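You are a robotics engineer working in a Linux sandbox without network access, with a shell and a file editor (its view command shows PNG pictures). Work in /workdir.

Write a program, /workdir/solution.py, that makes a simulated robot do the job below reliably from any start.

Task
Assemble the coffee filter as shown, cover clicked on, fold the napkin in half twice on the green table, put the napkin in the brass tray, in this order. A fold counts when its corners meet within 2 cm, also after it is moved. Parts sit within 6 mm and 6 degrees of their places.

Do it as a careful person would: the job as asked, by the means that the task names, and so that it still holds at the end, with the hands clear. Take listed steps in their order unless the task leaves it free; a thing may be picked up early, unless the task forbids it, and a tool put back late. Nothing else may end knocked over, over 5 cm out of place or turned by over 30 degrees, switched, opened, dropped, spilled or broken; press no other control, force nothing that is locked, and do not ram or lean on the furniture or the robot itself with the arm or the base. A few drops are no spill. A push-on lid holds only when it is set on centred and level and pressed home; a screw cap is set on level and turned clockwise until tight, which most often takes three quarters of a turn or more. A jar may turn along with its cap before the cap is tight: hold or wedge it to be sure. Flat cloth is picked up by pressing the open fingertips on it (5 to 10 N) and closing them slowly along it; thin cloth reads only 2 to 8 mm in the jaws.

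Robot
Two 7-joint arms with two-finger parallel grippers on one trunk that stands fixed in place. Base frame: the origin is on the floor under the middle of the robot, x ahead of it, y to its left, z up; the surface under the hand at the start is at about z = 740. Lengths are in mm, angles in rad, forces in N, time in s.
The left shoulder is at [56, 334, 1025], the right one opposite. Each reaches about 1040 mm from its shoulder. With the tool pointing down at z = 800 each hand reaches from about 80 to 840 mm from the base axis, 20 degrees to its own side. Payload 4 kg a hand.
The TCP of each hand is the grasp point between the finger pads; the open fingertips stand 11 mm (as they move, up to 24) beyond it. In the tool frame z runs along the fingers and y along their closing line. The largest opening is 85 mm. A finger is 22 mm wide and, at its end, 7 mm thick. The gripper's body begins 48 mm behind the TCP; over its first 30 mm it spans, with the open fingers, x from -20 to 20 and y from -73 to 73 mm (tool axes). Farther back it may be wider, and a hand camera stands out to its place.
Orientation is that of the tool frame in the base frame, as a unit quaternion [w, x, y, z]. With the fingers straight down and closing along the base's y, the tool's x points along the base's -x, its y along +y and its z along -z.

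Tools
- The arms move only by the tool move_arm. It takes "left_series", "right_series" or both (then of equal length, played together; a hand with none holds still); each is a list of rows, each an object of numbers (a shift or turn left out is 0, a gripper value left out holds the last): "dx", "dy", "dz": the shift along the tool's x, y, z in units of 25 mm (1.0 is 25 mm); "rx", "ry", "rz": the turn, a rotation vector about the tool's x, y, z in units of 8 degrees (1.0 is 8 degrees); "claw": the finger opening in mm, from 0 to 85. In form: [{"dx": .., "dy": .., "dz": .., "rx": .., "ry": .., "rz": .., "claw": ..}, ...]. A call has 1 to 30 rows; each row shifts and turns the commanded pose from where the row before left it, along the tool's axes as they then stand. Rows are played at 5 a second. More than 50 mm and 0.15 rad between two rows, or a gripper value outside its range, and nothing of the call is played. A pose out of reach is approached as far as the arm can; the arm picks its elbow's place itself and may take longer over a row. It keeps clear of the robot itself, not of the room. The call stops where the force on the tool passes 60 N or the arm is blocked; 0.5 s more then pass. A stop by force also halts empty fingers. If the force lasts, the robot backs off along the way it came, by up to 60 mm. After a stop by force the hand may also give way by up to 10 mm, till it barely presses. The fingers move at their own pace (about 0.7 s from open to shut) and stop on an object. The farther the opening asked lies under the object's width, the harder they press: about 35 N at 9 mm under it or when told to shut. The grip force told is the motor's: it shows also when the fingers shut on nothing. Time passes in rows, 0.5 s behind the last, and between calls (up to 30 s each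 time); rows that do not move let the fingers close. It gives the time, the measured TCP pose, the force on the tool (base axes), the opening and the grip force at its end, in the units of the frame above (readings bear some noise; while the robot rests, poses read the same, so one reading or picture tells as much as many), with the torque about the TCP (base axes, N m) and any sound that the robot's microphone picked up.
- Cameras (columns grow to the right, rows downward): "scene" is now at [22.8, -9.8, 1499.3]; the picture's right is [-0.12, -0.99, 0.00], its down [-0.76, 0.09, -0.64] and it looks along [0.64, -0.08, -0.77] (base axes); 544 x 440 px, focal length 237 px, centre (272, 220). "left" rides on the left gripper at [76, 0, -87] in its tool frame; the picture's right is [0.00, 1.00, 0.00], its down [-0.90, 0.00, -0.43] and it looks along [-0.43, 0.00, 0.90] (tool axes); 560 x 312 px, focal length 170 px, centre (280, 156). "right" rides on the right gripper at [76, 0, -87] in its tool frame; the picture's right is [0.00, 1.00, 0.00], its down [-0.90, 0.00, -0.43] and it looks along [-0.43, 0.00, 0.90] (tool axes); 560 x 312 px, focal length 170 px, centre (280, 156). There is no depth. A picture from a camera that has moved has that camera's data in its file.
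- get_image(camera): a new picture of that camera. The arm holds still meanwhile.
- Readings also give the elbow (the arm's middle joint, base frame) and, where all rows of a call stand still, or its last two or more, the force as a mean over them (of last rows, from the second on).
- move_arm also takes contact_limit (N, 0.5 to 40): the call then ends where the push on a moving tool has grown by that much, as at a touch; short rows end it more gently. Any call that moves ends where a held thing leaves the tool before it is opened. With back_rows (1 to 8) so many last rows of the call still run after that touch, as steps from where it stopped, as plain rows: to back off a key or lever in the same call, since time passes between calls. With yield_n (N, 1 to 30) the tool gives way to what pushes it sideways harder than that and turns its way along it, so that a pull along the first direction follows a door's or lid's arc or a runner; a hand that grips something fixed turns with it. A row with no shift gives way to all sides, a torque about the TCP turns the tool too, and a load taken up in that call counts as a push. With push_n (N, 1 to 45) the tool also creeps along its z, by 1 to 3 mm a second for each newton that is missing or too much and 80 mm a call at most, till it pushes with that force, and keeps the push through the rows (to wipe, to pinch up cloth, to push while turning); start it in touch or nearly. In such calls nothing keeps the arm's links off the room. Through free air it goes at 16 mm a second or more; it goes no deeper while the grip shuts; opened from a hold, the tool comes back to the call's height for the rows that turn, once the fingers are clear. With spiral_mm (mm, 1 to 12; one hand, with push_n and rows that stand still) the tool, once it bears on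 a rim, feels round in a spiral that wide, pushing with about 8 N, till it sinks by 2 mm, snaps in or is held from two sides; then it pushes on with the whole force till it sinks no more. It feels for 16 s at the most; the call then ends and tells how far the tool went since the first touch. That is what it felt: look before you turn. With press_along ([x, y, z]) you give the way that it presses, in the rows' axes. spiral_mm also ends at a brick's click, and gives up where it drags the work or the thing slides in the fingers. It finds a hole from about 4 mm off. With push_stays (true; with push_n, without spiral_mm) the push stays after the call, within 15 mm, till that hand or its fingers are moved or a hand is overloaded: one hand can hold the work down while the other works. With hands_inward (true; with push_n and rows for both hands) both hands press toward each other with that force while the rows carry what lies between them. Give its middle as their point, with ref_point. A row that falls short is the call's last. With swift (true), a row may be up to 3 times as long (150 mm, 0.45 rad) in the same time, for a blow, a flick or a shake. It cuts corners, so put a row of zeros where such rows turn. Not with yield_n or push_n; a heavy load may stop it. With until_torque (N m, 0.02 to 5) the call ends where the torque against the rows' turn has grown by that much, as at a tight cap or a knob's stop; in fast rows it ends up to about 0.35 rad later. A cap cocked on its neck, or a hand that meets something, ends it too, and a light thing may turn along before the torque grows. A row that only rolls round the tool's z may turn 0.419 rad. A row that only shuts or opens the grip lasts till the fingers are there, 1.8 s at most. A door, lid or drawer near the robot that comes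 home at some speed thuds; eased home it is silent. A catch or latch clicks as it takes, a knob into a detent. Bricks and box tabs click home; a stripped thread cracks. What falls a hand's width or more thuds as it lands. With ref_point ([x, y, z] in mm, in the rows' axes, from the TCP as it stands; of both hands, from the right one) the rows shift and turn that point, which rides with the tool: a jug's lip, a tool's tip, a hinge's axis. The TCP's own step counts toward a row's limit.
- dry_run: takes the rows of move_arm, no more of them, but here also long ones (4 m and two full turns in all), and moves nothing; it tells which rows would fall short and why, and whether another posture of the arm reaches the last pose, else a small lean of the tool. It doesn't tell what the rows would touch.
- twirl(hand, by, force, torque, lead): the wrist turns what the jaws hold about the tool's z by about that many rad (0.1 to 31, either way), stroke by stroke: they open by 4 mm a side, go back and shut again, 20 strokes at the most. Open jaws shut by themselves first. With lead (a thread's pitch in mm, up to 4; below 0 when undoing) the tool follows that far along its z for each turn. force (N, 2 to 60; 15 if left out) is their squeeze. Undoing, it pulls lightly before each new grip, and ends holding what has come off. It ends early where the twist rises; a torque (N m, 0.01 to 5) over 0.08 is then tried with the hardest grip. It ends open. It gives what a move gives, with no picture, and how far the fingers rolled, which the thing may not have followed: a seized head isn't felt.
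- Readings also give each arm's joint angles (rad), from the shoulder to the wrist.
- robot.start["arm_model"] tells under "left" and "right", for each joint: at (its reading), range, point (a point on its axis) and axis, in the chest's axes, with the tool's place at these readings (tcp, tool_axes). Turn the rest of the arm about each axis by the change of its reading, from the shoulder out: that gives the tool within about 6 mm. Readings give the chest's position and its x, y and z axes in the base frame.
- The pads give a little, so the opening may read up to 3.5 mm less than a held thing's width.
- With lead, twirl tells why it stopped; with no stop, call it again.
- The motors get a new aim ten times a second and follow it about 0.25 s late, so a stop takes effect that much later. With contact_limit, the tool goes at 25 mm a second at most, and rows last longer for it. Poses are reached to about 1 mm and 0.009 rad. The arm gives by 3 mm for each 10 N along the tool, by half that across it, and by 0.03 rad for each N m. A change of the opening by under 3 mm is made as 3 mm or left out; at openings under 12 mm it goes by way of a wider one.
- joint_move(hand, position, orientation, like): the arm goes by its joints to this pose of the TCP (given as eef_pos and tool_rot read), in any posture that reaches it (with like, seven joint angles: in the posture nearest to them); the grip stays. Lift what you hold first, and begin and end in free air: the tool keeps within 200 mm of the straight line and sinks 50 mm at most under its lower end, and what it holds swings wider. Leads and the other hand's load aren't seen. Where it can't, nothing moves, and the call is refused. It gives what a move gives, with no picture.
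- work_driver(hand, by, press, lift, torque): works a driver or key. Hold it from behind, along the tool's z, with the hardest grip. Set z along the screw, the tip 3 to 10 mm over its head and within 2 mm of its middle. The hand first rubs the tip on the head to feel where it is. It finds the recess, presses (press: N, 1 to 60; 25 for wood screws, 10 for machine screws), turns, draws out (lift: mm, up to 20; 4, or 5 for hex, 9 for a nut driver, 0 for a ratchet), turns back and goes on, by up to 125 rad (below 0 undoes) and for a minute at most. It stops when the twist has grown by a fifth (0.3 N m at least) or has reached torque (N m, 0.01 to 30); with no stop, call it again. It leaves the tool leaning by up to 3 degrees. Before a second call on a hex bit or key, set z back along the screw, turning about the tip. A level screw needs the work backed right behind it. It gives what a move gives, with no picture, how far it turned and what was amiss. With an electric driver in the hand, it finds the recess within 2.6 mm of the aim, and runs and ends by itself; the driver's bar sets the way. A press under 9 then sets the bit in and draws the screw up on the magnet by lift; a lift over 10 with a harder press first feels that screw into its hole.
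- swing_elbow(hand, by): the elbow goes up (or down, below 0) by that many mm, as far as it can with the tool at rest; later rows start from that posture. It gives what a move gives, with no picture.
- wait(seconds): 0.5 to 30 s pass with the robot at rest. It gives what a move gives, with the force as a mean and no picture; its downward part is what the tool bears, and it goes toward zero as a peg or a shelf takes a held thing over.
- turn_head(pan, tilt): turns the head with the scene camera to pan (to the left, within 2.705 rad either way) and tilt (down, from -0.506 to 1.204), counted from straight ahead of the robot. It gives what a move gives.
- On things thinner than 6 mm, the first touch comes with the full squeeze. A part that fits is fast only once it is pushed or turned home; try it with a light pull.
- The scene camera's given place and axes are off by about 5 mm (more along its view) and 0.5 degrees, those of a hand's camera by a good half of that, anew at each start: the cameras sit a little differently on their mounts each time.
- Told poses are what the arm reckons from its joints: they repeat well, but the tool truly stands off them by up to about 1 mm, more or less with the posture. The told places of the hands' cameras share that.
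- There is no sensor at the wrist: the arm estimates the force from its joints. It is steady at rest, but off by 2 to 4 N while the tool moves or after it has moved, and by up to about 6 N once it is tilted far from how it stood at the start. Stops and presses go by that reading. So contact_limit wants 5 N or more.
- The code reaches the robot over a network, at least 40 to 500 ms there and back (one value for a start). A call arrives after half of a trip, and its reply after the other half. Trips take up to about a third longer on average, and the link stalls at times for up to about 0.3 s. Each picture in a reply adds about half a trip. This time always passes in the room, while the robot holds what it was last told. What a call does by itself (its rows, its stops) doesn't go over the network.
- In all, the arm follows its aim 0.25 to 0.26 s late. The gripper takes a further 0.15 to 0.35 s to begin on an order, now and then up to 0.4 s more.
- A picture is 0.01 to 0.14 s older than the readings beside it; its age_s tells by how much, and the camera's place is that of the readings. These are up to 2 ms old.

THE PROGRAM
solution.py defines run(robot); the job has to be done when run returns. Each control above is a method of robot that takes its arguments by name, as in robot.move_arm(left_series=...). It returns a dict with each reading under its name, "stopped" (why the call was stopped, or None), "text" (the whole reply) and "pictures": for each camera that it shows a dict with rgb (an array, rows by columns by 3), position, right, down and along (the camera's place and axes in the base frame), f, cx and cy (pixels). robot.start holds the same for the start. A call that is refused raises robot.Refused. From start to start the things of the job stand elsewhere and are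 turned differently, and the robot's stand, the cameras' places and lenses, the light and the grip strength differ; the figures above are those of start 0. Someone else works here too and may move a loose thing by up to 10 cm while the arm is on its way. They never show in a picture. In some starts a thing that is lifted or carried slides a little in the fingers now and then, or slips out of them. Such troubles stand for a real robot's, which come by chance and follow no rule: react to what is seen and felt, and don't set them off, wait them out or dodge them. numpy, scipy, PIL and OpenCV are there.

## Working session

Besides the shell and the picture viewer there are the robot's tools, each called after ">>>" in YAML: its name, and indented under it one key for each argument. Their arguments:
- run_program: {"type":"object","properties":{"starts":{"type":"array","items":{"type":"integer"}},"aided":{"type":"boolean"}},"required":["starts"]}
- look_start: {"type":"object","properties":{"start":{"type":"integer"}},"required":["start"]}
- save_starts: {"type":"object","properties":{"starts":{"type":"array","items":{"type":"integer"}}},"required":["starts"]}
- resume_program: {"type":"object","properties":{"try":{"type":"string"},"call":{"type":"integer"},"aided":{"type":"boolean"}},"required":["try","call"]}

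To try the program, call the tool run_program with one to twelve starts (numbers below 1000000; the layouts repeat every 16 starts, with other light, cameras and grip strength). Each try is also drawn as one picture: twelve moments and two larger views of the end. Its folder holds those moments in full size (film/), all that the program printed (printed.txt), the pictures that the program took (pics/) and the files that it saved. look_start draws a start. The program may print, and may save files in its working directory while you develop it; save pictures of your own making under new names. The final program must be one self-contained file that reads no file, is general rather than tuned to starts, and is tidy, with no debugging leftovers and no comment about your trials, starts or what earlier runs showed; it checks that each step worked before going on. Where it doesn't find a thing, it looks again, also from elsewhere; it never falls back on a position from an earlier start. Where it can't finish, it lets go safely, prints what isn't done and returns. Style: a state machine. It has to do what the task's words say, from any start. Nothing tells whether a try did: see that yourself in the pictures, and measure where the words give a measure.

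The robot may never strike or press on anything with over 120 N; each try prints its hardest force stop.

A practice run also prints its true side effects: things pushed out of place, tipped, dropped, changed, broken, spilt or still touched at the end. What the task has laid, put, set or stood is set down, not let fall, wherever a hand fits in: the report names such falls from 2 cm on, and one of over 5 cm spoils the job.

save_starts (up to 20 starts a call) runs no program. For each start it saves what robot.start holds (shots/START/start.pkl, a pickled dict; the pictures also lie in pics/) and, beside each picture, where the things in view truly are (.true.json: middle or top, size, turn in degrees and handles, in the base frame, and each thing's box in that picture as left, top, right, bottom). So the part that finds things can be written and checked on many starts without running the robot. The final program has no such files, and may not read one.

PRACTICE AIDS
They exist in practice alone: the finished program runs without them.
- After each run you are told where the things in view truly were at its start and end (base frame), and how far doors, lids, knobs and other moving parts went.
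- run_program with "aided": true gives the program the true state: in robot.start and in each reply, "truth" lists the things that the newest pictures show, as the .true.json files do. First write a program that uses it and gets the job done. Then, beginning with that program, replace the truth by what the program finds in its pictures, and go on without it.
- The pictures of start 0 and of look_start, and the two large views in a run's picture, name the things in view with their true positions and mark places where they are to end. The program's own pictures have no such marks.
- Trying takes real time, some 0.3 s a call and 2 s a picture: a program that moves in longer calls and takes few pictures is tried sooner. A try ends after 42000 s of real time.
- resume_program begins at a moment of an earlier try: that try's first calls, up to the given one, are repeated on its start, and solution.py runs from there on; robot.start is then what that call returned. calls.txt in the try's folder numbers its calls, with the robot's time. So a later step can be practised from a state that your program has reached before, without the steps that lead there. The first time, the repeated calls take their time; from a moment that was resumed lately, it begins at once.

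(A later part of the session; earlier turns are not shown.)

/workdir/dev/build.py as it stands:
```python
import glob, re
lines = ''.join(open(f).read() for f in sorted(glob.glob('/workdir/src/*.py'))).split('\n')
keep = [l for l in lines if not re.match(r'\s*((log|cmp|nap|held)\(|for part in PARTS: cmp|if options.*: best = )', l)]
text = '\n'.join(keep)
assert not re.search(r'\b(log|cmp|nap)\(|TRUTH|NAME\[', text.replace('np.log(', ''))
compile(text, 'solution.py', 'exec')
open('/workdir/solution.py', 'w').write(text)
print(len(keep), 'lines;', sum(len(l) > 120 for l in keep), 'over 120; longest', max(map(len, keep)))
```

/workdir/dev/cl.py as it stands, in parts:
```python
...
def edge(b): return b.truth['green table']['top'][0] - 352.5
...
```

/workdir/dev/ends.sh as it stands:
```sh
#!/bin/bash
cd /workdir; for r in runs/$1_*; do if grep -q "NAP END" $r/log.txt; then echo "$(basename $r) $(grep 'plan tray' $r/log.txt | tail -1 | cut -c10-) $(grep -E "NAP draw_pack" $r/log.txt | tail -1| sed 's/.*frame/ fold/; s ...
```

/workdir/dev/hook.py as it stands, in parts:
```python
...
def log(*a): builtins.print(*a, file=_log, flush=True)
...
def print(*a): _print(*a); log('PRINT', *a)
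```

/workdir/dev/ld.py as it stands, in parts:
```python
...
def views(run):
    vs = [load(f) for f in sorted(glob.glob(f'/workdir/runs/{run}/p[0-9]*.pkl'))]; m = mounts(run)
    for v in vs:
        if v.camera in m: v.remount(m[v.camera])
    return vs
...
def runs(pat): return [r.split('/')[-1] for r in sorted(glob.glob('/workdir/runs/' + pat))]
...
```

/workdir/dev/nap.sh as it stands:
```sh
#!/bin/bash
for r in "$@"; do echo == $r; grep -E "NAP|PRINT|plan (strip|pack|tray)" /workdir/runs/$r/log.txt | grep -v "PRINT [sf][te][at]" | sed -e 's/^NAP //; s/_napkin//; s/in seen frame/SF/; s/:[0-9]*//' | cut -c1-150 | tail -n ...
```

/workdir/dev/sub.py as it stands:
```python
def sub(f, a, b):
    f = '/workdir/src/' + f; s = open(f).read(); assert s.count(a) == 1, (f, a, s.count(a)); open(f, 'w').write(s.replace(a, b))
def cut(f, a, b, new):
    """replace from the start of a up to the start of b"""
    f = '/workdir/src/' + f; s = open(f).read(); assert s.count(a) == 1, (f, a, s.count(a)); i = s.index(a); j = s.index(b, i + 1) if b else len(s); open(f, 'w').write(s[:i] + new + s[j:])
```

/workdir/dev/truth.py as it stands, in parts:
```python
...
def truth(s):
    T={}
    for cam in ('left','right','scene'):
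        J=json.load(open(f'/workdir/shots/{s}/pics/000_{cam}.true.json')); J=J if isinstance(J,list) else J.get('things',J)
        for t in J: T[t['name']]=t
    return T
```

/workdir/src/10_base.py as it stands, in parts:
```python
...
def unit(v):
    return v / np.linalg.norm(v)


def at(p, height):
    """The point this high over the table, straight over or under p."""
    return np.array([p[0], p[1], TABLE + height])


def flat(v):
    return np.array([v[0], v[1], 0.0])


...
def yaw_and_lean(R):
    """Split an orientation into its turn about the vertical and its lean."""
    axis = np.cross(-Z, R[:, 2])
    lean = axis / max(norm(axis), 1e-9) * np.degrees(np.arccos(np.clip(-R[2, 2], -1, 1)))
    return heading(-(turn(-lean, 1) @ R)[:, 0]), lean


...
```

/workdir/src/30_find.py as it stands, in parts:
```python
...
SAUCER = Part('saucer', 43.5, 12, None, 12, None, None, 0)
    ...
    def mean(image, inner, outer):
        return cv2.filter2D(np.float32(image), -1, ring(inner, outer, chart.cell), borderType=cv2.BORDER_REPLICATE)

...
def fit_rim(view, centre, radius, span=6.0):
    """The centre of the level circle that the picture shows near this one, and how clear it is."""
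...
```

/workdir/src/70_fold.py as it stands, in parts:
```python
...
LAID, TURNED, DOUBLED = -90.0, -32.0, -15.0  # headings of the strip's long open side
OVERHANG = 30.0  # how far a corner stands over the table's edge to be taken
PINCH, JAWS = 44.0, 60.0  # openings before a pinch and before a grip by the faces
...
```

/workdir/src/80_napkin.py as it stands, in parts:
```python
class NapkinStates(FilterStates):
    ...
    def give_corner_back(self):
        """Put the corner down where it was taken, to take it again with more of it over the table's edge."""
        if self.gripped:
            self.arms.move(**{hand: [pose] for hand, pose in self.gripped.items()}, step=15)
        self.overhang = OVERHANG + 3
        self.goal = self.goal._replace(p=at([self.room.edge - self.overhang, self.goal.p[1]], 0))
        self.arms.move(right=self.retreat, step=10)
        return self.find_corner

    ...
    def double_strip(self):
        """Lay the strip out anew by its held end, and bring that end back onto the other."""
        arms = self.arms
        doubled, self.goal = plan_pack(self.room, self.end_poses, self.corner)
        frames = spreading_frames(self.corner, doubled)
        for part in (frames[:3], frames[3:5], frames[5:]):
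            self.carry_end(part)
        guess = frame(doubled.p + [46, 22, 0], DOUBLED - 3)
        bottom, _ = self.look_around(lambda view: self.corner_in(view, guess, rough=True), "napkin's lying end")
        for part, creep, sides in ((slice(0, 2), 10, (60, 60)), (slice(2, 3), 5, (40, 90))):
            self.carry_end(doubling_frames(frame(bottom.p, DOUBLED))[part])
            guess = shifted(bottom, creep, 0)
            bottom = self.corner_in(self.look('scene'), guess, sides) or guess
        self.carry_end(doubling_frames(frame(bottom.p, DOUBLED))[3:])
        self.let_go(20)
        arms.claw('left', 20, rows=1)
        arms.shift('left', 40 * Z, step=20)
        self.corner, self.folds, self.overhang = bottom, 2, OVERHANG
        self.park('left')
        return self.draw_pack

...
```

>>> run_program:
  starts: [33,40,41,42,44,47,109,1006,1014,2006,2013,3001]
  aided: true

```text
start 33: the program ran to its end; ended at 295 s after 164 calls; force stops 0; side effects: none; picture: runs/070_start33/film.png
truly, at the start (base frame, mm): drip saucer middle [500.0, 452.0, 746.0], turned -81.0 degrees; filter pot middle [516.0, 212.0, 770.0], turned 29.0 degrees; coffee chamber middle [422.0, 184.0, 773.0], turned 107.0 degrees; plunger middle [626.0, 241.0, 756.0], turned 11.0 degrees; filter cover middle [482.0, 338.0, 752.0], turned -74.0 degrees; napkin middle [467.0, -63.0, 740.0], its own corners [[297.0, 121.0, 741.0], [287.0, -222.0, 741.0], [628.0, -239.0, 741.0], [638.0, 104.0, 741.0]], 100% lying open; green table top [612.0, -50.0, 740.0], turned -90.0 degrees; tray top [539.0, -443.0, 744.0], turned -86.0 degrees; leaflet middle [793.0, 295.0, 873.0], turned -96.0 degrees
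truly, at the end (base frame, mm): drip saucer middle [500.0, 452.0, 746.0], turned -81.0 degrees; filter pot middle [500.0, 453.0, 773.0], turned 29.0 degrees; coffee chamber middle [500.0, 453.0, 828.0], turned 108.0 degrees; filter cover middle [500.0, 453.0, 865.0], turned -74.0 degrees; napkin middle [537.0, -443.0, 752.0], its own corners [[457.0, -532.0, 745.0], [466.0, -524.0, 745.0], [459.0, -523.0, 745.0], [462.0, -525.0, 745.0]], 25% lying open; green table top [612.0, -50.0, 740.0], turned -90.0 degrees; tray top [539.0, -443.0, 744.0], turned -86.0 degrees; brass tray middle [539.0, -443.0, 751.0], turned -86.0 degrees; cooling bowl middle [770.0, -420.0, 759.0], turned 90.0 degrees
The filter is assembled, and the napkin lies folded in the tray.

start 40: the program ran to its end; ended at 293 s after 164 calls; force stops 0; side effects: none; picture: runs/070_start40/film.png
truly, at the start (base frame, mm): drip saucer middle [408.0, 537.0, 746.0], turned 16.0 degrees; filter pot middle [551.0, 475.0, 770.0], turned -14.0 degrees; coffee chamber middle [522.0, 564.0, 773.0], turned -9.0 degrees; plunger middle [649.0, 348.0, 756.0], turned 141.0 degrees; filter cover middle [500.0, 387.0, 752.0], turned -179.0 degrees; napkin middle [522.0, 89.0, 740.0], its own corners [[325.0, 243.0, 741.0], [370.0, -97.0, 741.0], [710.0, -59.0, 741.0], [664.0, 282.0, 741.0]], 100% lying open; green table top [662.0, 100.0, 740.0], turned -90.0 degrees; tray top [510.0, -294.0, 744.0], turned -114.0 degrees
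truly, at the end (base frame, mm): drip saucer middle [408.0, 538.0, 746.0], turned 16.0 degrees; filter pot middle [410.0, 539.0, 773.0], turned -13.0 degrees; coffee chamber middle [410.0, 539.0, 828.0], turned -10.0 degrees; filter cover middle [410.0, 539.0, 865.0], turned -179.0 degrees; napkin middle [507.0, -291.0, 751.0], its own corners [[403.0, -338.0, 746.0], [400.0, -322.0, 745.0], [400.0, -327.0, 745.0], [404.0, -326.0, 746.0]], 26% lying open; green table top [662.0, 100.0, 740.0], turned -90.0 degrees; tray top [510.0, -294.0, 744.0], turned -114.0 degrees; brass tray middle [510.0, -294.0, 751.0], turned -114.0 degrees
The filter is assembled, and the napkin lies folded in the tray.

start 41: the program ran to its end; ended at 390 s after 210 calls; force stops 0; side effects: none; picture: runs/070_start41/film.png
truly, at the start (base frame, mm): drip saucer middle [650.0, 302.0, 746.0], turned 10.0 degrees; filter pot middle [634.0, 467.0, 770.0], turned 102.0 degrees; coffee chamber middle [385.0, 354.0, 773.0], turned 152.0 degrees; plunger middle [542.0, 271.0, 756.0], turned -29.0 degrees; filter cover middle [418.0, 506.0, 752.0], turned -131.0 degrees; napkin middle [555.0, 23.0, 740.0], its own corners [[371.0, 192.0, 741.0], [389.0, -150.0, 741.0], [730.0, -139.0, 741.0], [712.0, 203.0, 741.0]], 100% lying open; green table top [662.0, 50.0, 740.0], turned -90.0 degrees; tray top [460.0, -294.0, 744.0], turned -91.0 degrees; brass tray middle [460.0, -294.0, 751.0], turned -91.0 degrees; leaflet middle [832.0, 348.0, 873.0], turned -89.0 degrees
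truly, at the end (base frame, mm): drip saucer middle [653.0, 301.0, 746.0], turned -25.0 degrees; filter pot middle [655.0, 303.0, 773.0], turned 77.0 degrees; coffee chamber middle [655.0, 304.0, 828.0], turned 145.0 degrees; filter cover middle [655.0, 304.0, 865.0], turned -131.0 degrees; napkin middle [465.0, -294.0, 748.0], its own corners [[384.0, -374.0, 752.0], [384.0, -372.0, 746.0], [380.0, -371.0, 747.0], [385.0, -367.0, 749.0]], 26% lying open; green table top [662.0, 50.0, 740.0], turned -90.0 degrees; tray top [460.0, -294.0, 744.0], turned -91.0 degrees; brass tray middle [460.0, -294.0, 751.0], turned -91.0 degrees
stack_part: the pot does not go into its place
stack_part: it slipped from the fingers
The filter is assembled, and the napkin lies folded in the tray.

start 42: the program ran to its end; ended at 348 s after 174 calls; force stops 0; side effects: none; picture: runs/070_start42/film.png
truly, at the start (base frame, mm): drip saucer middle [602.0, 379.0, 746.0], turned 86.0 degrees; filter pot middle [432.0, 490.0, 770.0], turned -51.0 degrees; coffee chamber middle [543.0, 503.0, 773.0], turned -120.0 degrees; plunger middle [452.0, 400.0, 756.0], turned -156.0 degrees; filter cover middle [714.0, 449.0, 752.0], turned -106.0 degrees; napkin middle [552.0, 73.0, 740.0], its own corners [[391.0, 265.0, 741.0], [365.0, -78.0, 741.0], [705.0, -110.0, 741.0], [731.0, 232.0, 741.0]], 100% lying open; green table top [712.0, 100.0, 740.0], turned -90.0 degrees; tray top [611.0, -293.0, 744.0], turned -112.0 degrees; brass tray middle [611.0, -293.0, 751.0], turned -112.0 degrees
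truly, at the end (base frame, mm): drip saucer middle [602.0, 379.0, 746.0], turned 86.0 degrees; filter pot middle [604.0, 381.0, 773.0], turned -51.0 degrees; coffee chamber middle [604.0, 381.0, 828.0], turned -118.0 degrees; filter cover middle [604.0, 381.0, 865.0], turned -106.0 degrees; napkin middle [616.0, -294.0, 752.0], its own corners [[505.0, -331.0, 747.0], [515.0, -332.0, 745.0], [513.0, -335.0, 746.0], [511.0, -328.0, 746.0]], 26% lying open; green table top [712.0, 100.0, 740.0], turned -90.0 degrees; tray top [611.0, -293.0, 744.0], turned -112.0 degrees; brass tray middle [611.0, -293.0, 751.0], turned -112.0 degrees
The filter is assembled, and the napkin lies folded in the tray.

start 44: the program ran to its end; ended at 307 s after 188 calls; force stops 0; side effects: none; picture: runs/070_start44/film.png
truly, at the start (base frame, mm): drip saucer middle [544.0, 401.0, 746.0], turned 121.0 degrees; filter pot middle [539.0, 513.0, 770.0], turned 11.0 degrees; coffee chamber middle [558.0, 288.0, 773.0], turned -69.0 degrees; plunger middle [416.0, 409.0, 756.0], turned 38.0 degrees; filter cover middle [317.0, 372.0, 752.0], turned -67.0 degrees; napkin middle [442.0, 28.0, 740.0], its own corners [[278.0, 216.0, 741.0], [257.0, -126.0, 741.0], [598.0, -154.0, 741.0], [618.0, 189.0, 741.0]], 100% lying open; green table top [562.0, 50.0, 740.0], turned -90.0 degrees; tray top [434.0, -328.0, 744.0], turned -89.0 degrees; leaflet middle [750.0, 254.0, 873.0], turned -84.0 degrees; brass tray middle [434.0, -328.0, 751.0], turned -89.0 degrees
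truly, at the end (base frame, mm): drip saucer middle [544.0, 401.0, 746.0], turned 121.0 degrees; filter pot middle [547.0, 402.0, 773.0], turned 10.0 degrees; coffee chamber middle [548.0, 402.0, 828.0], turned -68.0 degrees; filter cover middle [548.0, 402.0, 865.0], turned -67.0 degrees; napkin middle [434.0, -328.0, 751.0], its own corners [[354.0, -410.0, 747.0], [353.0, -403.0, 745.0], [348.0, -402.0, 745.0], [355.0, -402.0, 746.0]], 26% lying open; green table top [562.0, 50.0, 740.0], turned -90.0 degrees; tray top [434.0, -328.0, 744.0], turned -89.0 degrees; brass tray middle [434.0, -328.0, 751.0], turned -89.0 degrees; cooling bowl middle [720.0, -320.0, 759.0], turned 90.0 degrees
stack_part: the pot has slid in the fingers
The filter is assembled, and the napkin lies folded in the tray.

start 47: the program ran to its end; ended at 309 s after 183 calls; force stops 0; side effects: none; picture: runs/070_start47/film.png
truly, at the start (base frame, mm): drip saucer middle [699.0, 339.0, 746.0], turned 49.0 degrees; filter pot middle [578.0, 455.0, 770.0], turned 122.0 degrees; coffee chamber middle [642.0, 574.0, 773.0], turned -42.0 degrees; plunger middle [560.0, 369.0, 756.0], turned -124.0 degrees; filter cover middle [530.0, 604.0, 752.0], turned -88.0 degrees; napkin middle [609.0, 79.0, 740.0], its own corners [[432.0, 255.0, 741.0], [436.0, -88.0, 741.0], [777.0, -91.0, 741.0], [774.0, 252.0, 741.0]], 100% lying open; green table top [712.0, 100.0, 740.0], turned -90.0 degrees; tray top [555.0, -271.0, 744.0], turned -100.0 degrees
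truly, at the end (base frame, mm): drip saucer middle [699.0, 339.0, 746.0], turned 49.0 degrees; filter pot middle [701.0, 340.0, 773.0], turned 122.0 degrees; coffee chamber middle [701.0, 340.0, 828.0], turned -42.0 degrees; filter cover middle [701.0, 340.0, 865.0], turned -81.0 degrees; napkin middle [557.0, -273.0, 748.0], its own corners [[461.0, -337.0, 752.0], [460.0, -335.0, 745.0], [460.0, -332.0, 745.0], [463.0, -328.0, 748.0]], 27% lying open; green table top [712.0, 100.0, 740.0], turned -90.0 degrees; tray top [555.0, -271.0, 744.0], turned -100.0 degrees; brass tray middle [555.0, -271.0, 751.0], turned -100.0 degrees
stack_part: it slipped from the fingers
The filter is assembled, and the napkin lies folded in the tray.

start 109: the program ran to its end; ended at 365 s after 184 calls; force stops 0; side effects: pressed on back wall e with the arm or base; picture: runs/070_start109/film.png
truly, at the start (base frame, mm): drip saucer middle [486.0, 215.0, 746.0], turned 154.0 degrees; filter pot middle [757.0, 227.0, 770.0], turned -60.0 degrees; coffee chamber middle [591.0, 443.0, 773.0], turned 85.0 degrees; plunger middle [632.0, 279.0, 756.0], turned -2.0 degrees; filter cover middle [461.0, 332.0, 752.0], turned 127.0 degrees; napkin middle [643.0, -52.0, 740.0], its own corners [[472.0, 131.0, 741.0], [464.0, -212.0, 741.0], [805.0, -227.0, 741.0], [814.0, 116.0, 741.0]], 100% lying open; green table top [712.0, -50.0, 740.0], turned -90.0 degrees; tray top [605.0, -447.0, 744.0], turned -120.0 degrees
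truly, at the end (base frame, mm): drip saucer middle [486.0, 215.0, 746.0], turned 154.0 degrees; filter pot middle [487.0, 215.0, 773.0], turned -60.0 degrees; coffee chamber middle [487.0, 216.0, 828.0], turned 86.0 degrees; filter cover middle [487.0, 216.0, 865.0], turned 127.0 degrees; napkin middle [616.0, -446.0, 748.0], its own corners [[579.0, -339.0, 747.0], [581.0, -336.0, 745.0], [585.0, -337.0, 745.0], [588.0, -344.0, 747.0]], 27% lying open; green table top [712.0, -50.0, 740.0], turned -90.0 degrees; tray top [605.0, -447.0, 744.0], turned -120.0 degrees; brass tray middle [605.0, -447.0, 751.0], turned -120.0 degrees
fetch_part: the arm was stopped
The filter is assembled, and the napkin lies folded in the tray.

start 1006: the program ran to its end; ended at 390 s after 232 calls; force stops 0; side effects: none; picture: runs/070_start1006/film.png
truly, at the start (base frame, mm): drip saucer middle [499.0, 566.0, 746.0], turned -20.0 degrees; filter pot middle [649.0, 536.0, 770.0], turned -34.0 degrees; coffee chamber middle [653.0, 400.0, 773.0], turned -68.0 degrees; plunger middle [473.0, 330.0, 756.0], turned -6.0 degrees; filter cover middle [565.0, 337.0, 752.0], turned 101.0 degrees; napkin middle [554.0, 87.0, 740.0], its own corners [[379.0, 266.0, 741.0], [379.0, -78.0, 741.0], [721.0, -84.0, 741.0], [720.0, 259.0, 741.0]], 100% lying open; green table top [712.0, 100.0, 740.0], turned -90.0 degrees; tray top [654.0, -289.0, 744.0], turned -104.0 degrees
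truly, at the end (base frame, mm): drip saucer middle [499.0, 566.0, 746.0], turned -20.0 degrees; filter pot middle [501.0, 568.0, 773.0], turned -35.0 degrees; coffee chamber middle [501.0, 568.0, 828.0], turned -69.0 degrees; filter cover middle [501.0, 568.0, 865.0], turned 100.0 degrees; napkin middle [656.0, -289.0, 748.0], its own corners [[593.0, -189.0, 746.0], [596.0, -199.0, 745.0], [595.0, -198.0, 746.0], [599.0, -190.0, 745.0]], 26% lying open; green table top [712.0, 100.0, 740.0], turned -90.0 degrees; tray top [654.0, -289.0, 744.0], turned -104.0 degrees; brass tray middle [654.0, -289.0, 751.0], turned -104.0 degrees
fetch_part: the pot is not in the fingers
fetch_part: it slipped from the fingers
grip_strip: FORCED layer
turn_strip: the napkin's corner is not where it should be
The filter is assembled, and the napkin lies folded in the tray.

start 1014: the program ran to its end; ended at 390 s after 208 calls; force stops 0; side effects: none; picture: runs/070_start1014/film.png
truly, at the start (base frame, mm): drip saucer middle [481.0, 364.0, 746.0], turned -122.0 degrees; filter pot middle [501.0, 481.0, 770.0], turned -120.0 degrees; coffee chamber middle [355.0, 574.0, 773.0], turned -152.0 degrees; plunger middle [338.0, 322.0, 756.0], turned 61.0 degrees; filter cover middle [356.0, 462.0, 752.0], turned 78.0 degrees; napkin middle [458.0, 66.0, 740.0], its own corners [[314.0, 271.0, 741.0], [258.0, -68.0, 741.0], [594.0, -130.0, 741.0], [650.0, 209.0, 741.0]], 100% lying open; green table top [562.0, 50.0, 740.0], turned -90.0 degrees; tray top [428.0, -334.0, 744.0], turned -98.0 degrees; leaflet middle [756.0, 290.0, 873.0], turned -93.0 degrees
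truly, at the end (base frame, mm): drip saucer middle [481.0, 364.0, 746.0], turned -122.0 degrees; filter pot middle [484.0, 366.0, 773.0], turned -120.0 degrees; coffee chamber middle [484.0, 366.0, 828.0], turned -152.0 degrees; filter cover middle [484.0, 366.0, 865.0], turned 78.0 degrees; napkin middle [427.0, -332.0, 753.0], its own corners [[334.0, -402.0, 747.0], [341.0, -400.0, 745.0], [337.0, -399.0, 745.0], [341.0, -396.0, 746.0]], 25% lying open; green table top [562.0, 50.0, 740.0], turned -90.0 degrees; tray top [428.0, -334.0, 744.0], turned -98.0 degrees; brass tray middle [428.0, -334.0, 751.0], turned -98.0 degrees; cooling bowl middle [720.0, -320.0, 759.0], turned 90.0 degrees; leaflet middle [756.0, 290.0, 873.0], turned -93.0 degrees
grip_strip: FORCED layer
turn_strip: the napkin's corner is not where it should be
turn_strip: the napkin's corner is not where it should be
The filter is assembled, and the napkin lies folded in the tray.

start 2006: the program ran to its end; ended at 378 s after 208 calls; force stops 0; side effects: none; picture: runs/070_start2006/film.png
truly, at the start (base frame, mm): drip saucer middle [481.0, 364.0, 746.0], turned -122.0 degrees; filter pot middle [501.0, 481.0, 770.0], turned -120.0 degrees; coffee chamber middle [355.0, 574.0, 773.0], turned -152.0 degrees; plunger middle [338.0, 322.0, 756.0], turned 61.0 degrees; filter cover middle [356.0, 462.0, 752.0], turned 78.0 degrees; napkin middle [458.0, 67.0, 740.0], its own corners [[314.0, 271.0, 741.0], [258.0, -68.0, 741.0], [594.0, -130.0, 741.0], [650.0, 209.0, 741.0]], 100% lying open; green table top [562.0, 50.0, 740.0], turned -90.0 degrees; tray top [428.0, -334.0, 744.0], turned -98.0 degrees
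truly, at the end (base frame, mm): drip saucer middle [481.0, 364.0, 746.0], turned -122.0 degrees; filter pot middle [484.0, 366.0, 773.0], turned -120.0 degrees; coffee chamber middle [484.0, 366.0, 828.0], turned -152.0 degrees; filter cover middle [484.0, 366.0, 865.0], turned 78.0 degrees; napkin middle [425.0, -335.0, 752.0], its own corners [[335.0, -401.0, 747.0], [333.0, -398.0, 745.0], [328.0, -392.0, 745.0], [336.0, -393.0, 746.0]], 26% lying open; green table top [562.0, 50.0, 740.0], turned -90.0 degrees; tray top [428.0, -334.0, 744.0], turned -98.0 degrees; brass tray middle [428.0, -334.0, 751.0], turned -98.0 degrees; cooling bowl middle [720.0, -320.0, 759.0], turned 90.0 degrees; leaflet middle [756.0, 290.0, 873.0], turned -93.0 degrees
grip_pack: FORCED layer
The filter is assembled, and the napkin lies folded in the tray.

start 2013: the program ran to its end; ended at 326 s after 187 calls; force stops 0; side effects: none; picture: runs/070_start2013/film.png
truly, at the start (base frame, mm): drip saucer middle [486.0, 215.0, 746.0], turned 154.0 degrees; filter pot middle [757.0, 227.0, 770.0], turned -60.0 degrees; coffee chamber middle [591.0, 443.0, 773.0], turned 85.0 degrees; plunger middle [632.0, 279.0, 756.0], turned -2.0 degrees; filter cover middle [461.0, 332.0, 752.0], turned 127.0 degrees; napkin middle [643.0, -51.0, 740.0], its own corners [[472.0, 131.0, 741.0], [464.0, -212.0, 741.0], [805.0, -227.0, 741.0], [814.0, 116.0, 741.0]], 100% lying open; green table top [713.0, -50.0, 740.0], turned -90.0 degrees; tray top [605.0, -447.0, 744.0], turned -120.0 degrees; brass tray middle [605.0, -447.0, 751.0], turned -120.0 degrees
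truly, at the end (base frame, mm): drip saucer middle [486.0, 215.0, 746.0], turned 154.0 degrees; filter pot middle [487.0, 215.0, 773.0], turned -60.0 degrees; coffee chamber middle [487.0, 215.0, 828.0], turned 85.0 degrees; filter cover middle [487.0, 215.0, 865.0], turned 128.0 degrees; napkin middle [606.0, -447.0, 751.0], its own corners [[579.0, -339.0, 746.0], [583.0, -336.0, 745.0], [585.0, -335.0, 745.0], [587.0, -342.0, 746.0]], 25% lying open; green table top [713.0, -50.0, 740.0], turned -90.0 degrees; tray top [605.0, -447.0, 744.0], turned -120.0 degrees; brass tray middle [605.0, -447.0, 751.0], turned -120.0 degrees
grip_pack: FORCED layer
The filter is assembled, and the napkin lies folded in the tray.

start 3001: the program ran to its end; ended at 285 s after 155 calls; force stops 0; side effects: none; picture: runs/070_start3001/film.png
truly, at the start (base frame, mm): drip saucer middle [650.0, 302.0, 746.0], turned 10.0 degrees; filter pot middle [634.0, 467.0, 770.0], turned 102.0 degrees; coffee chamber middle [385.0, 354.0, 773.0], turned 152.0 degrees; plunger middle [542.0, 271.0, 756.0], turned -29.0 degrees; filter cover middle [418.0, 506.0, 752.0], turned -131.0 degrees; napkin middle [555.0, 23.0, 740.0], its own corners [[371.0, 192.0, 741.0], [389.0, -150.0, 741.0], [730.0, -139.0, 741.0], [712.0, 203.0, 741.0]], 100% lying open; green table top [662.0, 50.0, 740.0], turned -90.0 degrees; tray top [460.0, -294.0, 744.0], turned -91.0 degrees; leaflet middle [832.0, 348.0, 873.0], turned -89.0 degrees
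truly, at the end (base frame, mm): drip saucer middle [650.0, 302.0, 746.0], turned 10.0 degrees; filter pot middle [653.0, 302.0, 773.0], turned 103.0 degrees; coffee chamber middle [653.0, 303.0, 828.0], turned 153.0 degrees; filter cover middle [653.0, 303.0, 865.0], turned -130.0 degrees; napkin middle [553.0, 24.0, 741.0], its own corners [[409.0, 195.0, 741.0], [425.0, -149.0, 741.0], [696.0, -141.0, 741.0], [676.0, 203.0, 741.0]], 84% lying open; green table top [662.0, 50.0, 740.0], turned -90.0 degrees; tray top [460.0, -294.0, 744.0], turned -91.0 degrees; brass tray middle [460.0, -294.0, 751.0], turned -91.0 degrees
fetch_part: the plunger is not where it was
pinch_napkin: FORCED slip
find_napkin: the napkin does not lie open
find_napkin: the napkin does not lie open
find_napkin: the napkin does not lie open
find_napkin: the napkin does not lie open
find_napkin: the napkin does not lie open
find_napkin: the napkin does not lie open
find_napkin: the napkin does not lie open
Not done: the napkin has 0 of its 2 folds; the napkin is not seen lying folded in the tray
```

```bash
cd /workdir; dev/ends.sh 070 | cut -c10-; FROM=6 dev/nap.sh 070_start1014 | head -16;  grep -m1 -B3 -A3 "leant" runs/070_start109/log.txt | cut -c1-200; grep -m1 -B16 -A3 "PRINT stack_part" runs/070_start41/log.txt | cut -c1-200
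```

```text
1006  (30, -90, 0, (45, 45))  fold 1 -2 5 | 13 3 1 | 10 0 2 | 5 3 4 sp 13 held 13  END -83 82 6 | -78 73 5 | -79 74 6 | -77 83 5 spread 10 top 28.0
1014  (0, 0, 0, (45, 45))  fold 4 0 3 | 10 2 1 | 5 3 1 | 8 6 2 sp 7 held 9  END -84 -80 7 | -77 -77 5 | -81 -77 5 | -78 -74 6 spread 9 top 27.0
109  (30, -90, 0, (45, 45))  fold 6 0 3 | 7 3 1 | 2 4 1 | 8 10 2 sp 9 held 11  END -77 81 7 | -76 84 5 | -72 85 5 | -66 81 7 spread 10 top 31.0
2006  (0, 0, 0, (45, 45))  fold 8 -2 3 | 2 3 1 | 0 7 1 | 7 5 2 sp 11 held 13  END -83 -79 7 | -85 -77 5 | -91 -71 5 | -83 -71 6 spread 11 top 38.0
2013  (30, -90, 0, (45, 45))  fold 6 0 2 | 8 2 1 | 2 5 1 | 6 7 2 sp 7 held 10  END -77 81 6 | -75 85 5 | -73 87 5 | -68 82 6 spread 8 top 29.0
33  (40, 0, 0, (25, 45))  fold 3 -1 2 | 10 6 1 | 5 6 1 | 7 5 2 sp 9 held 13  END -88 -83 5 | -78 -76 5 | -85 -74 5 | -83 -76 5 spread 12 top 30.0
40  (0, 0, 0, (45, 45))  fold 6 -3 4 | 0 6 1 | 0 3 2 | 3 7 3 sp 11 held 15  END -80 -84 6 | -89 -70 5 | -87 -75 5 | -84 -72 6 spread 16 top 31.0
41  (0, 0, 0, (45, 45))  fold 9 -1 4 | 8 2 1 | 4 1 2 | 11 6 3 sp 8 held 9  END -75 -81 12 | -75 -79 6 | -79 -78 7 | -74 -74 9 spread 7 top 27.0
42  (4, 0, 0, (45, 45))  fold 2 2 3 | 12 4 1 | 10 3 2 | 6 8 2 sp 10 held 12  END -84 -75 7 | -74 -72 5 | -75 -76 6 | -80 -70 6 spread 10 top 30.0
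44  (0, 0, 0, (45, 45))  fold 8 0 3 | 9 5 1 | 3 6 1 | 12 6 2 sp 8 held 12  END -81 -81 7 | -82 -74 5 | -87 -72 5 | -80 -73 6 spread 10 top 29.0
47  (0, 0, 0, (45, 45))  fold 3 -1 3 | 6 0 1 | 1 3 1 | 5 7 2 sp 8 held 11  END -81 -81 12 | -82 -80 5 | -83 -77 5 | -81 -72 8 spread 10 top 27.0
== 070_start1014
lay_strip w [1.9, 1.9] 0 194 2 | 0 -149 2 | 1 -154 1 | 5 188 1 spread 348
turn_strip SF -2 -4 -8 | 339 19 2 | 345 20 1 | 2 3 -7 seen -31 115 ang -35 vs guess 0 -3 spread 347
grip_faces w [1.9, 1.6] -23 111 26 | 257 -64 2 | 261 -65 1 | -19 117 19 spread 335
grip_strip w [1.9, 1.6] -10 102 89 | 252 -60 2 | 256 -62 1 | -7 108 83 spread 324
PRINT grip_strip FORCED layer
find_corner SF 2 -2 -15 | 334 17 2 | 338 17 1 | 6 8 -16 seen -31 117 ang -35 vs guess -1 2 spread 337
turn_strip w [1.9, 60.5] -31 113 -18 | 260 -47 2 | 265 -48 1 | -23 119 -18 spread 337
PRINT turn_strip the napkin's corner is not where it should be
find_corner SF 9 0 -18 | 340 31 2 | 344 33 1 | 12 9 -19 seen -38 118 ang -34 vs guess -5 -2 spread 337
turn_strip w [1.9, 60.5] -31 112 -12 | 270 -38 2 | 274 -40 1 | -23 117 -15 spread 341
PRINT turn_strip the napkin's corner is not where it should be
find_corner SF 5 -3 -12 | 339 32 2 | 344 33 1 | 9 5 -15 seen -34 117 ang -33 vs guess 0 0 spread 341
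turn_strip SF 2 -2 -11 | 339 18 2 | 343 19 1 | 7 6 -14 seen -32 116 ang -30 vs guess 2 0 spread 341
grip_faces w [1.9, 1.9] -24 113 25 | 270 -37 2 | 275 -38 1 | -20 119 18 spread 335
grip_strip w [1.9, 1.9] -11 104 88 | 267 -35 2 | 272 -36 1 | -7 110 81 spread 327
#44 move_arm 86.9 go:834 fetch_part:1809  l [591.6, 442.6, 860.0] F[0.0, -0.6, -2.8] w53.8 g40.5
#45 move_arm 93.7 go:835 fetch_part:1809  l [591.9, 443.1, 860.7] F[-0.3, -1.2, -1.9] w53.8 g40.3
#46 move_arm 99.5 go:835 fetch_part:1809  l [590.3, 439.7, 858.8] F[0.0, -1.1, -1.1] w53.8 g40.2
    | the left upper arm leant on something, up to 130 N
    | hardest press of base, trunk or arm so far: 130 N
    | stops so far: 1
    | stopped in row 16 (left hand): the arm was blocked (upper arm on something outside); the commanded pose is now the measured one
in hand [0.4  0.   0.   0.87]
HELD pot [-0.4 -0.3 18.5] 0
#27 move_arm 52.9 go:835 stack_part:1163  l [649.4, 242.1, 837.5] F[0.2, 1.6, 0.1] w52.8 g25.0
#28 PIC left stack_part:1164 run:1684
in hand [ 0.8  -4.8   0.    0.84]
HELD pot [-0.1 -0.3 23.5] 0
CMP base 0.99 saucer [1.3 0.5] [740.0, 752.0] 0
#29 move_arm 54.4 stack_part:1179 run:1684  l [651.2, 304.6, 824.9] F[-0.4, 0.1, -2.4] w52.8 g25.2
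#30 move_arm 55.2 settle:255 stack_part:1180  l [652.1, 304.5, 818.7] F[-1.5, 1.5, -0.2] w52.8 g24.4
#31 move_arm 56.2 settle:258 stack_part:1180  l [651.3, 303.0, 818.6] F[0.2, 1.3, 0.1] w52.8 g24.7
#32 move_arm 59.0 stack_part:1182 run:1684 {'contact_limit': 7} l [651.7, 302.9, 803.5] F[-0.6, 1.2, 2.0] w52.8 g24.4
    | stopped in row 11 (left hand): the force on the tool changed by as much as was asked; the commanded pose now lies on the row's line, as far along as the tool got
over seat 8.898877284023456
#33 move_arm 76.2 stack_part:1186 run:1684 {'push_n': 9, 'spiral_mm': 4, 'press_along': [0.0, 0.0, 1.0]} l [650.9, 302.5, 803.0] F[0.1, 1.6, 6.2] w52.8 g24.7
    | the left tool went since the first touch: [-0.7, -0.7, -0.5]
over seat 8.398877284023456
PRINT stack_part: the pot does not go into its place
#34 move_arm 77.1 rise:843 set_down:1004  l [650.5, 303.5, 814.1] F[-0.7, 1.1, -0.5] w52.8 g24.6
#35 move_arm 79.2 go:834 set_down:1005  l [651.5, 303.5, 864.2] F[-0.6, 1.3, -2.3] w52.8 g24.9
#36 move_arm 82.0 go:835 set_down:1005  l [634.6, 466.2, 863.6] F[1.3, -1.9, -0.8] w52.8 g25.2
```

```bash
cd /workdir; python - <<'E'
import glob, re, numpy as np
np.set_printoptions(precision=1, suppress=True, linewidth=200)
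def C(l):
    m = re.search(r'(-?\d+ -?\d+ -?\d+ \| ){3}-?\d+ -?\d+ -?\d+', l); return np.array([[float(x) for x in q.split()] for q in m[0].split('|')])
rows = []
for r in sorted(glob.glob('runs/069_*') + glob.glob('runs/070_*') + glob.glob('runs/068_*')):
    L = open(r + '/log.txt').read().split('\n'); N = [l for l in L if l.startswith('NAP')]
    sf = [l for l in N if 'double_strip' in l and 'seen frame' in l]; dp = [l for l in N if 'draw_pack' in l and 'seen frame' in l]; w = [l for l in N if 'double_strip' in l and ' w ' in l]
    if len(sf) < 3 or not dp: continue
    meet = -1.5 if '070_' in r else -5
    S = C(sf[-1]); D = C(dp[0]); W = C(w[-1]); W0 = C(w[-2]); e = np.array([np.cos(np.radians(15)), -np.sin(np.radians(15)), 0])
    top, bot = (lambda A: (A[0] + A[3]) / 2), (lambda A: (A[1] + A[2]) / 2)
    g = re.search(r'vs guess (-?\d+) (-?\d+)', sf[-1]); 
    rows.append([(top(D) - bot(D))[0] - meet, bot(S)[0], top(S)[0] - meet - 33 + float(g[1]) + 5, (top(W) - bot(W)) @ e - meet, (bot(W) - bot(W0)) @ e, top(W)[2], (top(D) - bot(D))[0] - (top(W) - bot(W)) @ e]); print(r[5:], np.array(rows[-1]))
R = np.array(rows); print('cols: final, bottom in seen, top vs aim, before release, creep, z top, release'); print(R.mean(0), R.std(0)); print(np.corrcoef(R.T)[0].round(2).tolist())
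E
```

```text
068_start18 [ 5.   4.5 17.  13.1 -1.1 27.  -8.1]
068_start23 [ 5.   4.5 15.  10.7 -1.2 26.  -5.7]
068_start24 [ 0.5  6.  12.5  6.1  0.3 24.5 -5.6]
068_start29 [ 1.   8.5 16.5  9.5 -0.8 29.5 -8.5]
068_start30 [-4.5  5.   6.   0.   1.4 22.5 -4.5]
068_start31 [ 5.5  4.  11.   8.7 -2.4 26.  -3.2]
069_start100 [-1.5  5.   9.5  3.8 -0.2 25.5 -5.3]
069_start101 [-2.   6.5  7.5 -0.1 -0.4 22.  -1.9]
069_start104 [ 0.5  7.  10.   2.9 -0.7 23.  -2.4]
069_start32 [-4.   7.5  7.5  1.3 -1.3 24.5 -5.3]
069_start34 [-1.5  5.5  8.5  3.2 -1.  24.  -4.7]
069_start35 [ 3.   6.  14.   8.6 -1.7 24.5 -5.6]
069_start36 [ 2.5  5.5 16.   9.4 -1.  26.5 -6.9]
069_start37 [ 0.5  6.5 12.   5.2 -0.8 24.5 -4.7]
069_start38 [-5.   7.   7.   0.2 -1.  24.  -5.2]
069_start39 [ 6.   4.  18.  15.  -1.9 28.  -9. ]
069_start43 [-2.   6.5  9.5  1.8 -0.7 23.  -3.8]
070_start1006 [-7.   6.   5.5  0.6 -1.  25.5 -7.6]
070_start1014 [ 0.   5.5 10.   2.5  1.  23.5 -2.5]
070_start109 [ 4.   5.5 12.5  6.   0.  24.5 -2. ]
070_start2006 [ 4.5  5.5 10.5  7.6 -3.1 25.  -3.1]
070_start2013 [-1.5  5.5  9.5  4.8 -1.1 25.  -6.3]
070_start33 [-1.   7.  12.   6.2 -1.4 28.  -7.2]
070_start40 [ 6.   3.  12.5 13.1 -3.5 27.5 -7.1]
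070_start41 [ 5.5  4.5 13.5  9.4 -1.7 24.5 -3.9]
070_start42 [-5.5  4.   5.   1.  -0.4 23.5 -6.5]
070_start44 [ 5.5  5.5 10.5 10.2 -5.1 24.5 -4.7]
070_start47 [ 2.   4.5  9.   3.6 -0.1 24.5 -1.6]
cols: final, bottom in seen, top vs aim, before release, creep, z top, release
[ 0.8  5.6 11.   5.9 -1.1 25.  -5.1] [3.8 1.2 3.4 4.3 1.3 1.7 2. ]
[1.0, -0.45, 0.77, 0.88, -0.54, 0.43, 0.02]
```

```bash
cd /workdir; python - <<'E'
exec(open('dev/ld.py').read())
import re
rows=[]
for r in runs('069_*') + runs('070_*'):
    if len(r) > 11: continue
    vs = views(r); L = open(f'runs/{r}/log.txt').read().split('\n')
    k = [v for v in vs if any('stack_part' in w for w in v.who) and v.truth['filter pot']['foot_top_z'][0] > 755 and v.truth['filter pot']['centre'][2] < 850]
    if not k: continue
    v = k[-1]; T = v.truth; s = np.array(T['drip saucer']['centre']); rim, st = fit_rim(v, at(s, SAUCER.rim), SAUCER.radius)
    F = vs[-1].truth; off = np.array(F['filter pot']['centre']) - F['drip saucer']['centre']
    inh = v.hand.R.T @ (np.array(T['filter pot']['centre']) - v.hand.p); front = unit(flat(v.hand.R[:, 0]))
    e = (rim - s)[:2]; rows.append([*e, *off[:2], (rim - s) @ front, off @ front]); print(r[4:], 'yaw %4.0f' % yaw_and_lean(v.hand.R)[0], 'saucer err', e, 'in hand', inh, 'final', off[:2], 'at', s[:2])
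print(np.mean(rows, 0), np.std(rows, 0))
E
```

```text
start32 yaw -170 saucer err [-0.5  1.5] in hand [-0.8 -0.2 22.3] final [2. 1.] at [560. 142.]
start34 yaw  -50 saucer err [-0.3  0.9] in hand [ 1.6  0.6 19.3] final [2. 1.] at [511. 274.]
start35 yaw  -90 saucer err [2.9 0.5] in hand [ 1.1 -0.1 18.2] final [3. 1.] at [575. 332.]
start36 yaw -120 saucer err [ 1.2 -1.5] in hand [-0.4  0.3 19. ] final [ 3. -1.] at [728. 240.]
start37 yaw  -90 saucer err [2.1 1.7] in hand [ 0.4 -0.2 17.5] final [3. 2.] at [714. 286.]
start38 yaw  -90 saucer err [0.9 1.7] in hand [-1.   0.2 18.8] final [2. 1.] at [481. 364.]
start39 yaw  -90 saucer err [2.9 1.8] in hand [ 0.2 -0.1 18.1] final [3. 1.] at [467. 343.]
start43 yaw  -60 saucer err [0.8 1.7] in hand [-1.5  0.4 17.6] final [2. 1.] at [534. 221.]
start33 yaw -110 saucer err [0.  0.1] in hand [ 1.3  0.1 17.6] final [0. 1.] at [500. 452.]
start40 yaw  -90 saucer err [0.8 1.2] in hand [ 0.4  0.7 19.2] final [2. 1.] at [408. 537.]
start41 yaw  -69 saucer err [1.4 0.5] in hand [ 1.3 -0.4 24.6] final [2. 2.] at [653. 301.]
start42 yaw -100 saucer err [0.5 2.1] in hand [ 0.1 -0.2 19.5] final [2. 2.] at [602. 379.]
start44 yaw  -90 saucer err [ 2.1 -0.1] in hand [ 0.9 -0.1 21.5] final [3. 1.] at [544. 401.]
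start47 yaw  -90 saucer err [0.8 1.2] in hand [ 0.3 -0.6 19.6] final [2. 1.] at [699. 339.]
[1.1 0.9 2.2 1.1 0.8 1. ] [1.  0.9 0.8 0.7 0.8 0.7]
```

```bash
cd /workdir; python - <<'E'
exec(open('dev/sub.py').read())
sub('70_fold.py', 'OVERHANG = 30.0', 'OVERHANG = 29.0')
sub('80_napkin.py', '''        self.overhang = OVERHANG + 3
''', '''        self.overhang = OVERHANG + 4 * (self.folds == 2)  # the strip would droop, the pack is stiffer
''')
sub('80_napkin.py', "to take it again with more of it over the table's edge.", "to place it over the table's edge anew.")
sub('80_napkin.py', "self.corner, self.folds, self.overhang = bottom, 2, OVERHANG", "self.corner, self.folds = bottom, 2")
E
python dev/build.py; awk 'length > 120 {print FILENAME": "$0}' src/*.py | grep -vE ":\s+(log|cmp|nap)\("
```

```text
1679 lines; 27 over 120; longest 135
src/10_base.py:         if np.abs(np.subtract(self.last[hand + '_joint angles'], angles)).max() > 1 or norm(self.pose(hand).p - pose.p) > 10:
src/10_base.py:             self.last = self.robot.joint_move(hand=hand, position=pose.p.tolist(), orientation=orientation.tolist(), like=angles)
src/10_base.py:         return [Pose(start.p + (goal.p - start.p) * t, turn(lean0 + (lean1 - lean0) * t, 1) @ down(yaw0 + (yaw1 - yaw0) * t),
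src/20_view.py:     masks = [cloth_mask(view, chart) & (view.sample(view.clear, chart.points) > 0.9) for view, chart in zip(views, charts)]
src/20_view.py:         gaps = (ends[0] - ends[1])[:, :2] * 100 / norm(ends.std(axis=1)).mean()  # so that no fit gains by shrinking the map
src/30_find.py: # grip: the TCP's height over the foot when it is held; width: at that grip; seat: the foot's height in the finished filter
src/30_find.py:     """The places that have the colours of this part: how likely each is, its rim's middle and how well each view shows it."""
src/30_find.py:     fits = [fit_lying(views, part, place) for _, place, _ in likely_places(views, FALLEN, centre, half) if apart(place, taken)]
src/30_find.py:     for asides, ups, tips in ((np.arange(-12, 13, 1.5), np.arange(-33, 4, 1.5), np.arange(-16, 17, 4)), (fine, fine, 1.5 * fine[::2])):
src/30_find.py:     outline = [(part.radius * flank + s * part.height * axis, flank) for flank in flanks for s in np.linspace(-0.45, 0.45, 12)]
src/30_find.py:         strength = np.array([np.mean([lying_strength(view, part, middles, turn(Z, angle + by) @ X) for view in views], 0)
src/40_room.py:         margin = min(margin, stretch - 250, 725 - stretch, 3 * (114 - bend), 2 * (148 - abs(swing - 180)) if turning else np.inf)
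src/40_room.py:     middle = [(0, 0, -80, 36), (0, 0, -125, 44), (0, 0, -185, 48), (0, 0, -250, 50), (82, 0, -98, 23), (50, 0, -125, 28)]
src/50_job.py: POSTURE = {'left': [-0.15, 0.38, 0.55, 1.55, -0.2, 1.26, -0.8], 'right': [-0.1, 0.25, 0.25, 1.7, -0.1, 1.2, 2.0]}  # when parked
src/60_filter.py:         return [(*(self.foot_in_hand + up * 10 + turn(up, a) @ Y * (self.held.radius - 10)), 11) for a in range(0, 360, 45)]
src/60_filter.py:             elif part.step and (place := find_fallen(views, part, middle, 290, [self.places[SAUCER], *found.values()])) is not None:
src/60_filter.py:             return min(room.gap(spot[None], 0, [part]), 90) - max(abs(stretch - 480) - 150, 0) - norm(spot - middle) / 15
src/60_filter.py:         _, yaw = self.best_yaw(lambda R: self.put_poses(part, R), approach_width(part), self.tilt, [part, *self.built()])
src/70_fold.py:     return [hand._replace(p=hand.p + by * inward + height * Z) for by, height in ((10, 50), (35, 95), (80, 170), (100, 260))]
src/70_fold.py:     way = ((106, 106, 269, 0), (106, 106, 239, 0), (70, 72, 194, 0.3), (-42, -28, 54, 1), (-70, -53, 26, 1), (-76, -56, 14, 1))
src/70_fold.py:                 options.append((cost + crowding(room, right=right + [backed(right[-1], 25)]) + 8 * (45 - lean), lean, laid, turned))
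src/70_fold.py:         cost = crowding(room, between(ways['left'], 2), between(ways['right'], 2), [border(shifted(pack, -20, 0), HALF + 40)], 8)
src/70_fold.py:         options += [(cost + entry + abs(pack.p[1] - 40 - last[1]) + abs(y + 40 - turned.p[1]) / 10, doubled, frame(last, DOUBLED))
src/80_napkin.py:         arms.move(**{hand: [pinch_pose(hand, points[hand], angle, height) for height in (13.5, 6.5, 3)] for hand in HANDS})
src/80_napkin.py:             arms.move(**{hand: [pose._replace(p=pose.p + ahead - sink)] for hand, pose in shut.items()}, contact_limit=10)
src/80_napkin.py:         """Lift the napkin till its halves hang side by side, and lay it down folded, wiping it over the table's edge."""
src/80_napkin.py:         self.corner, _ = self.look_around(lambda view: self.corner_in(view, self.corner, (90, 110), True), "napkin's corner")
```

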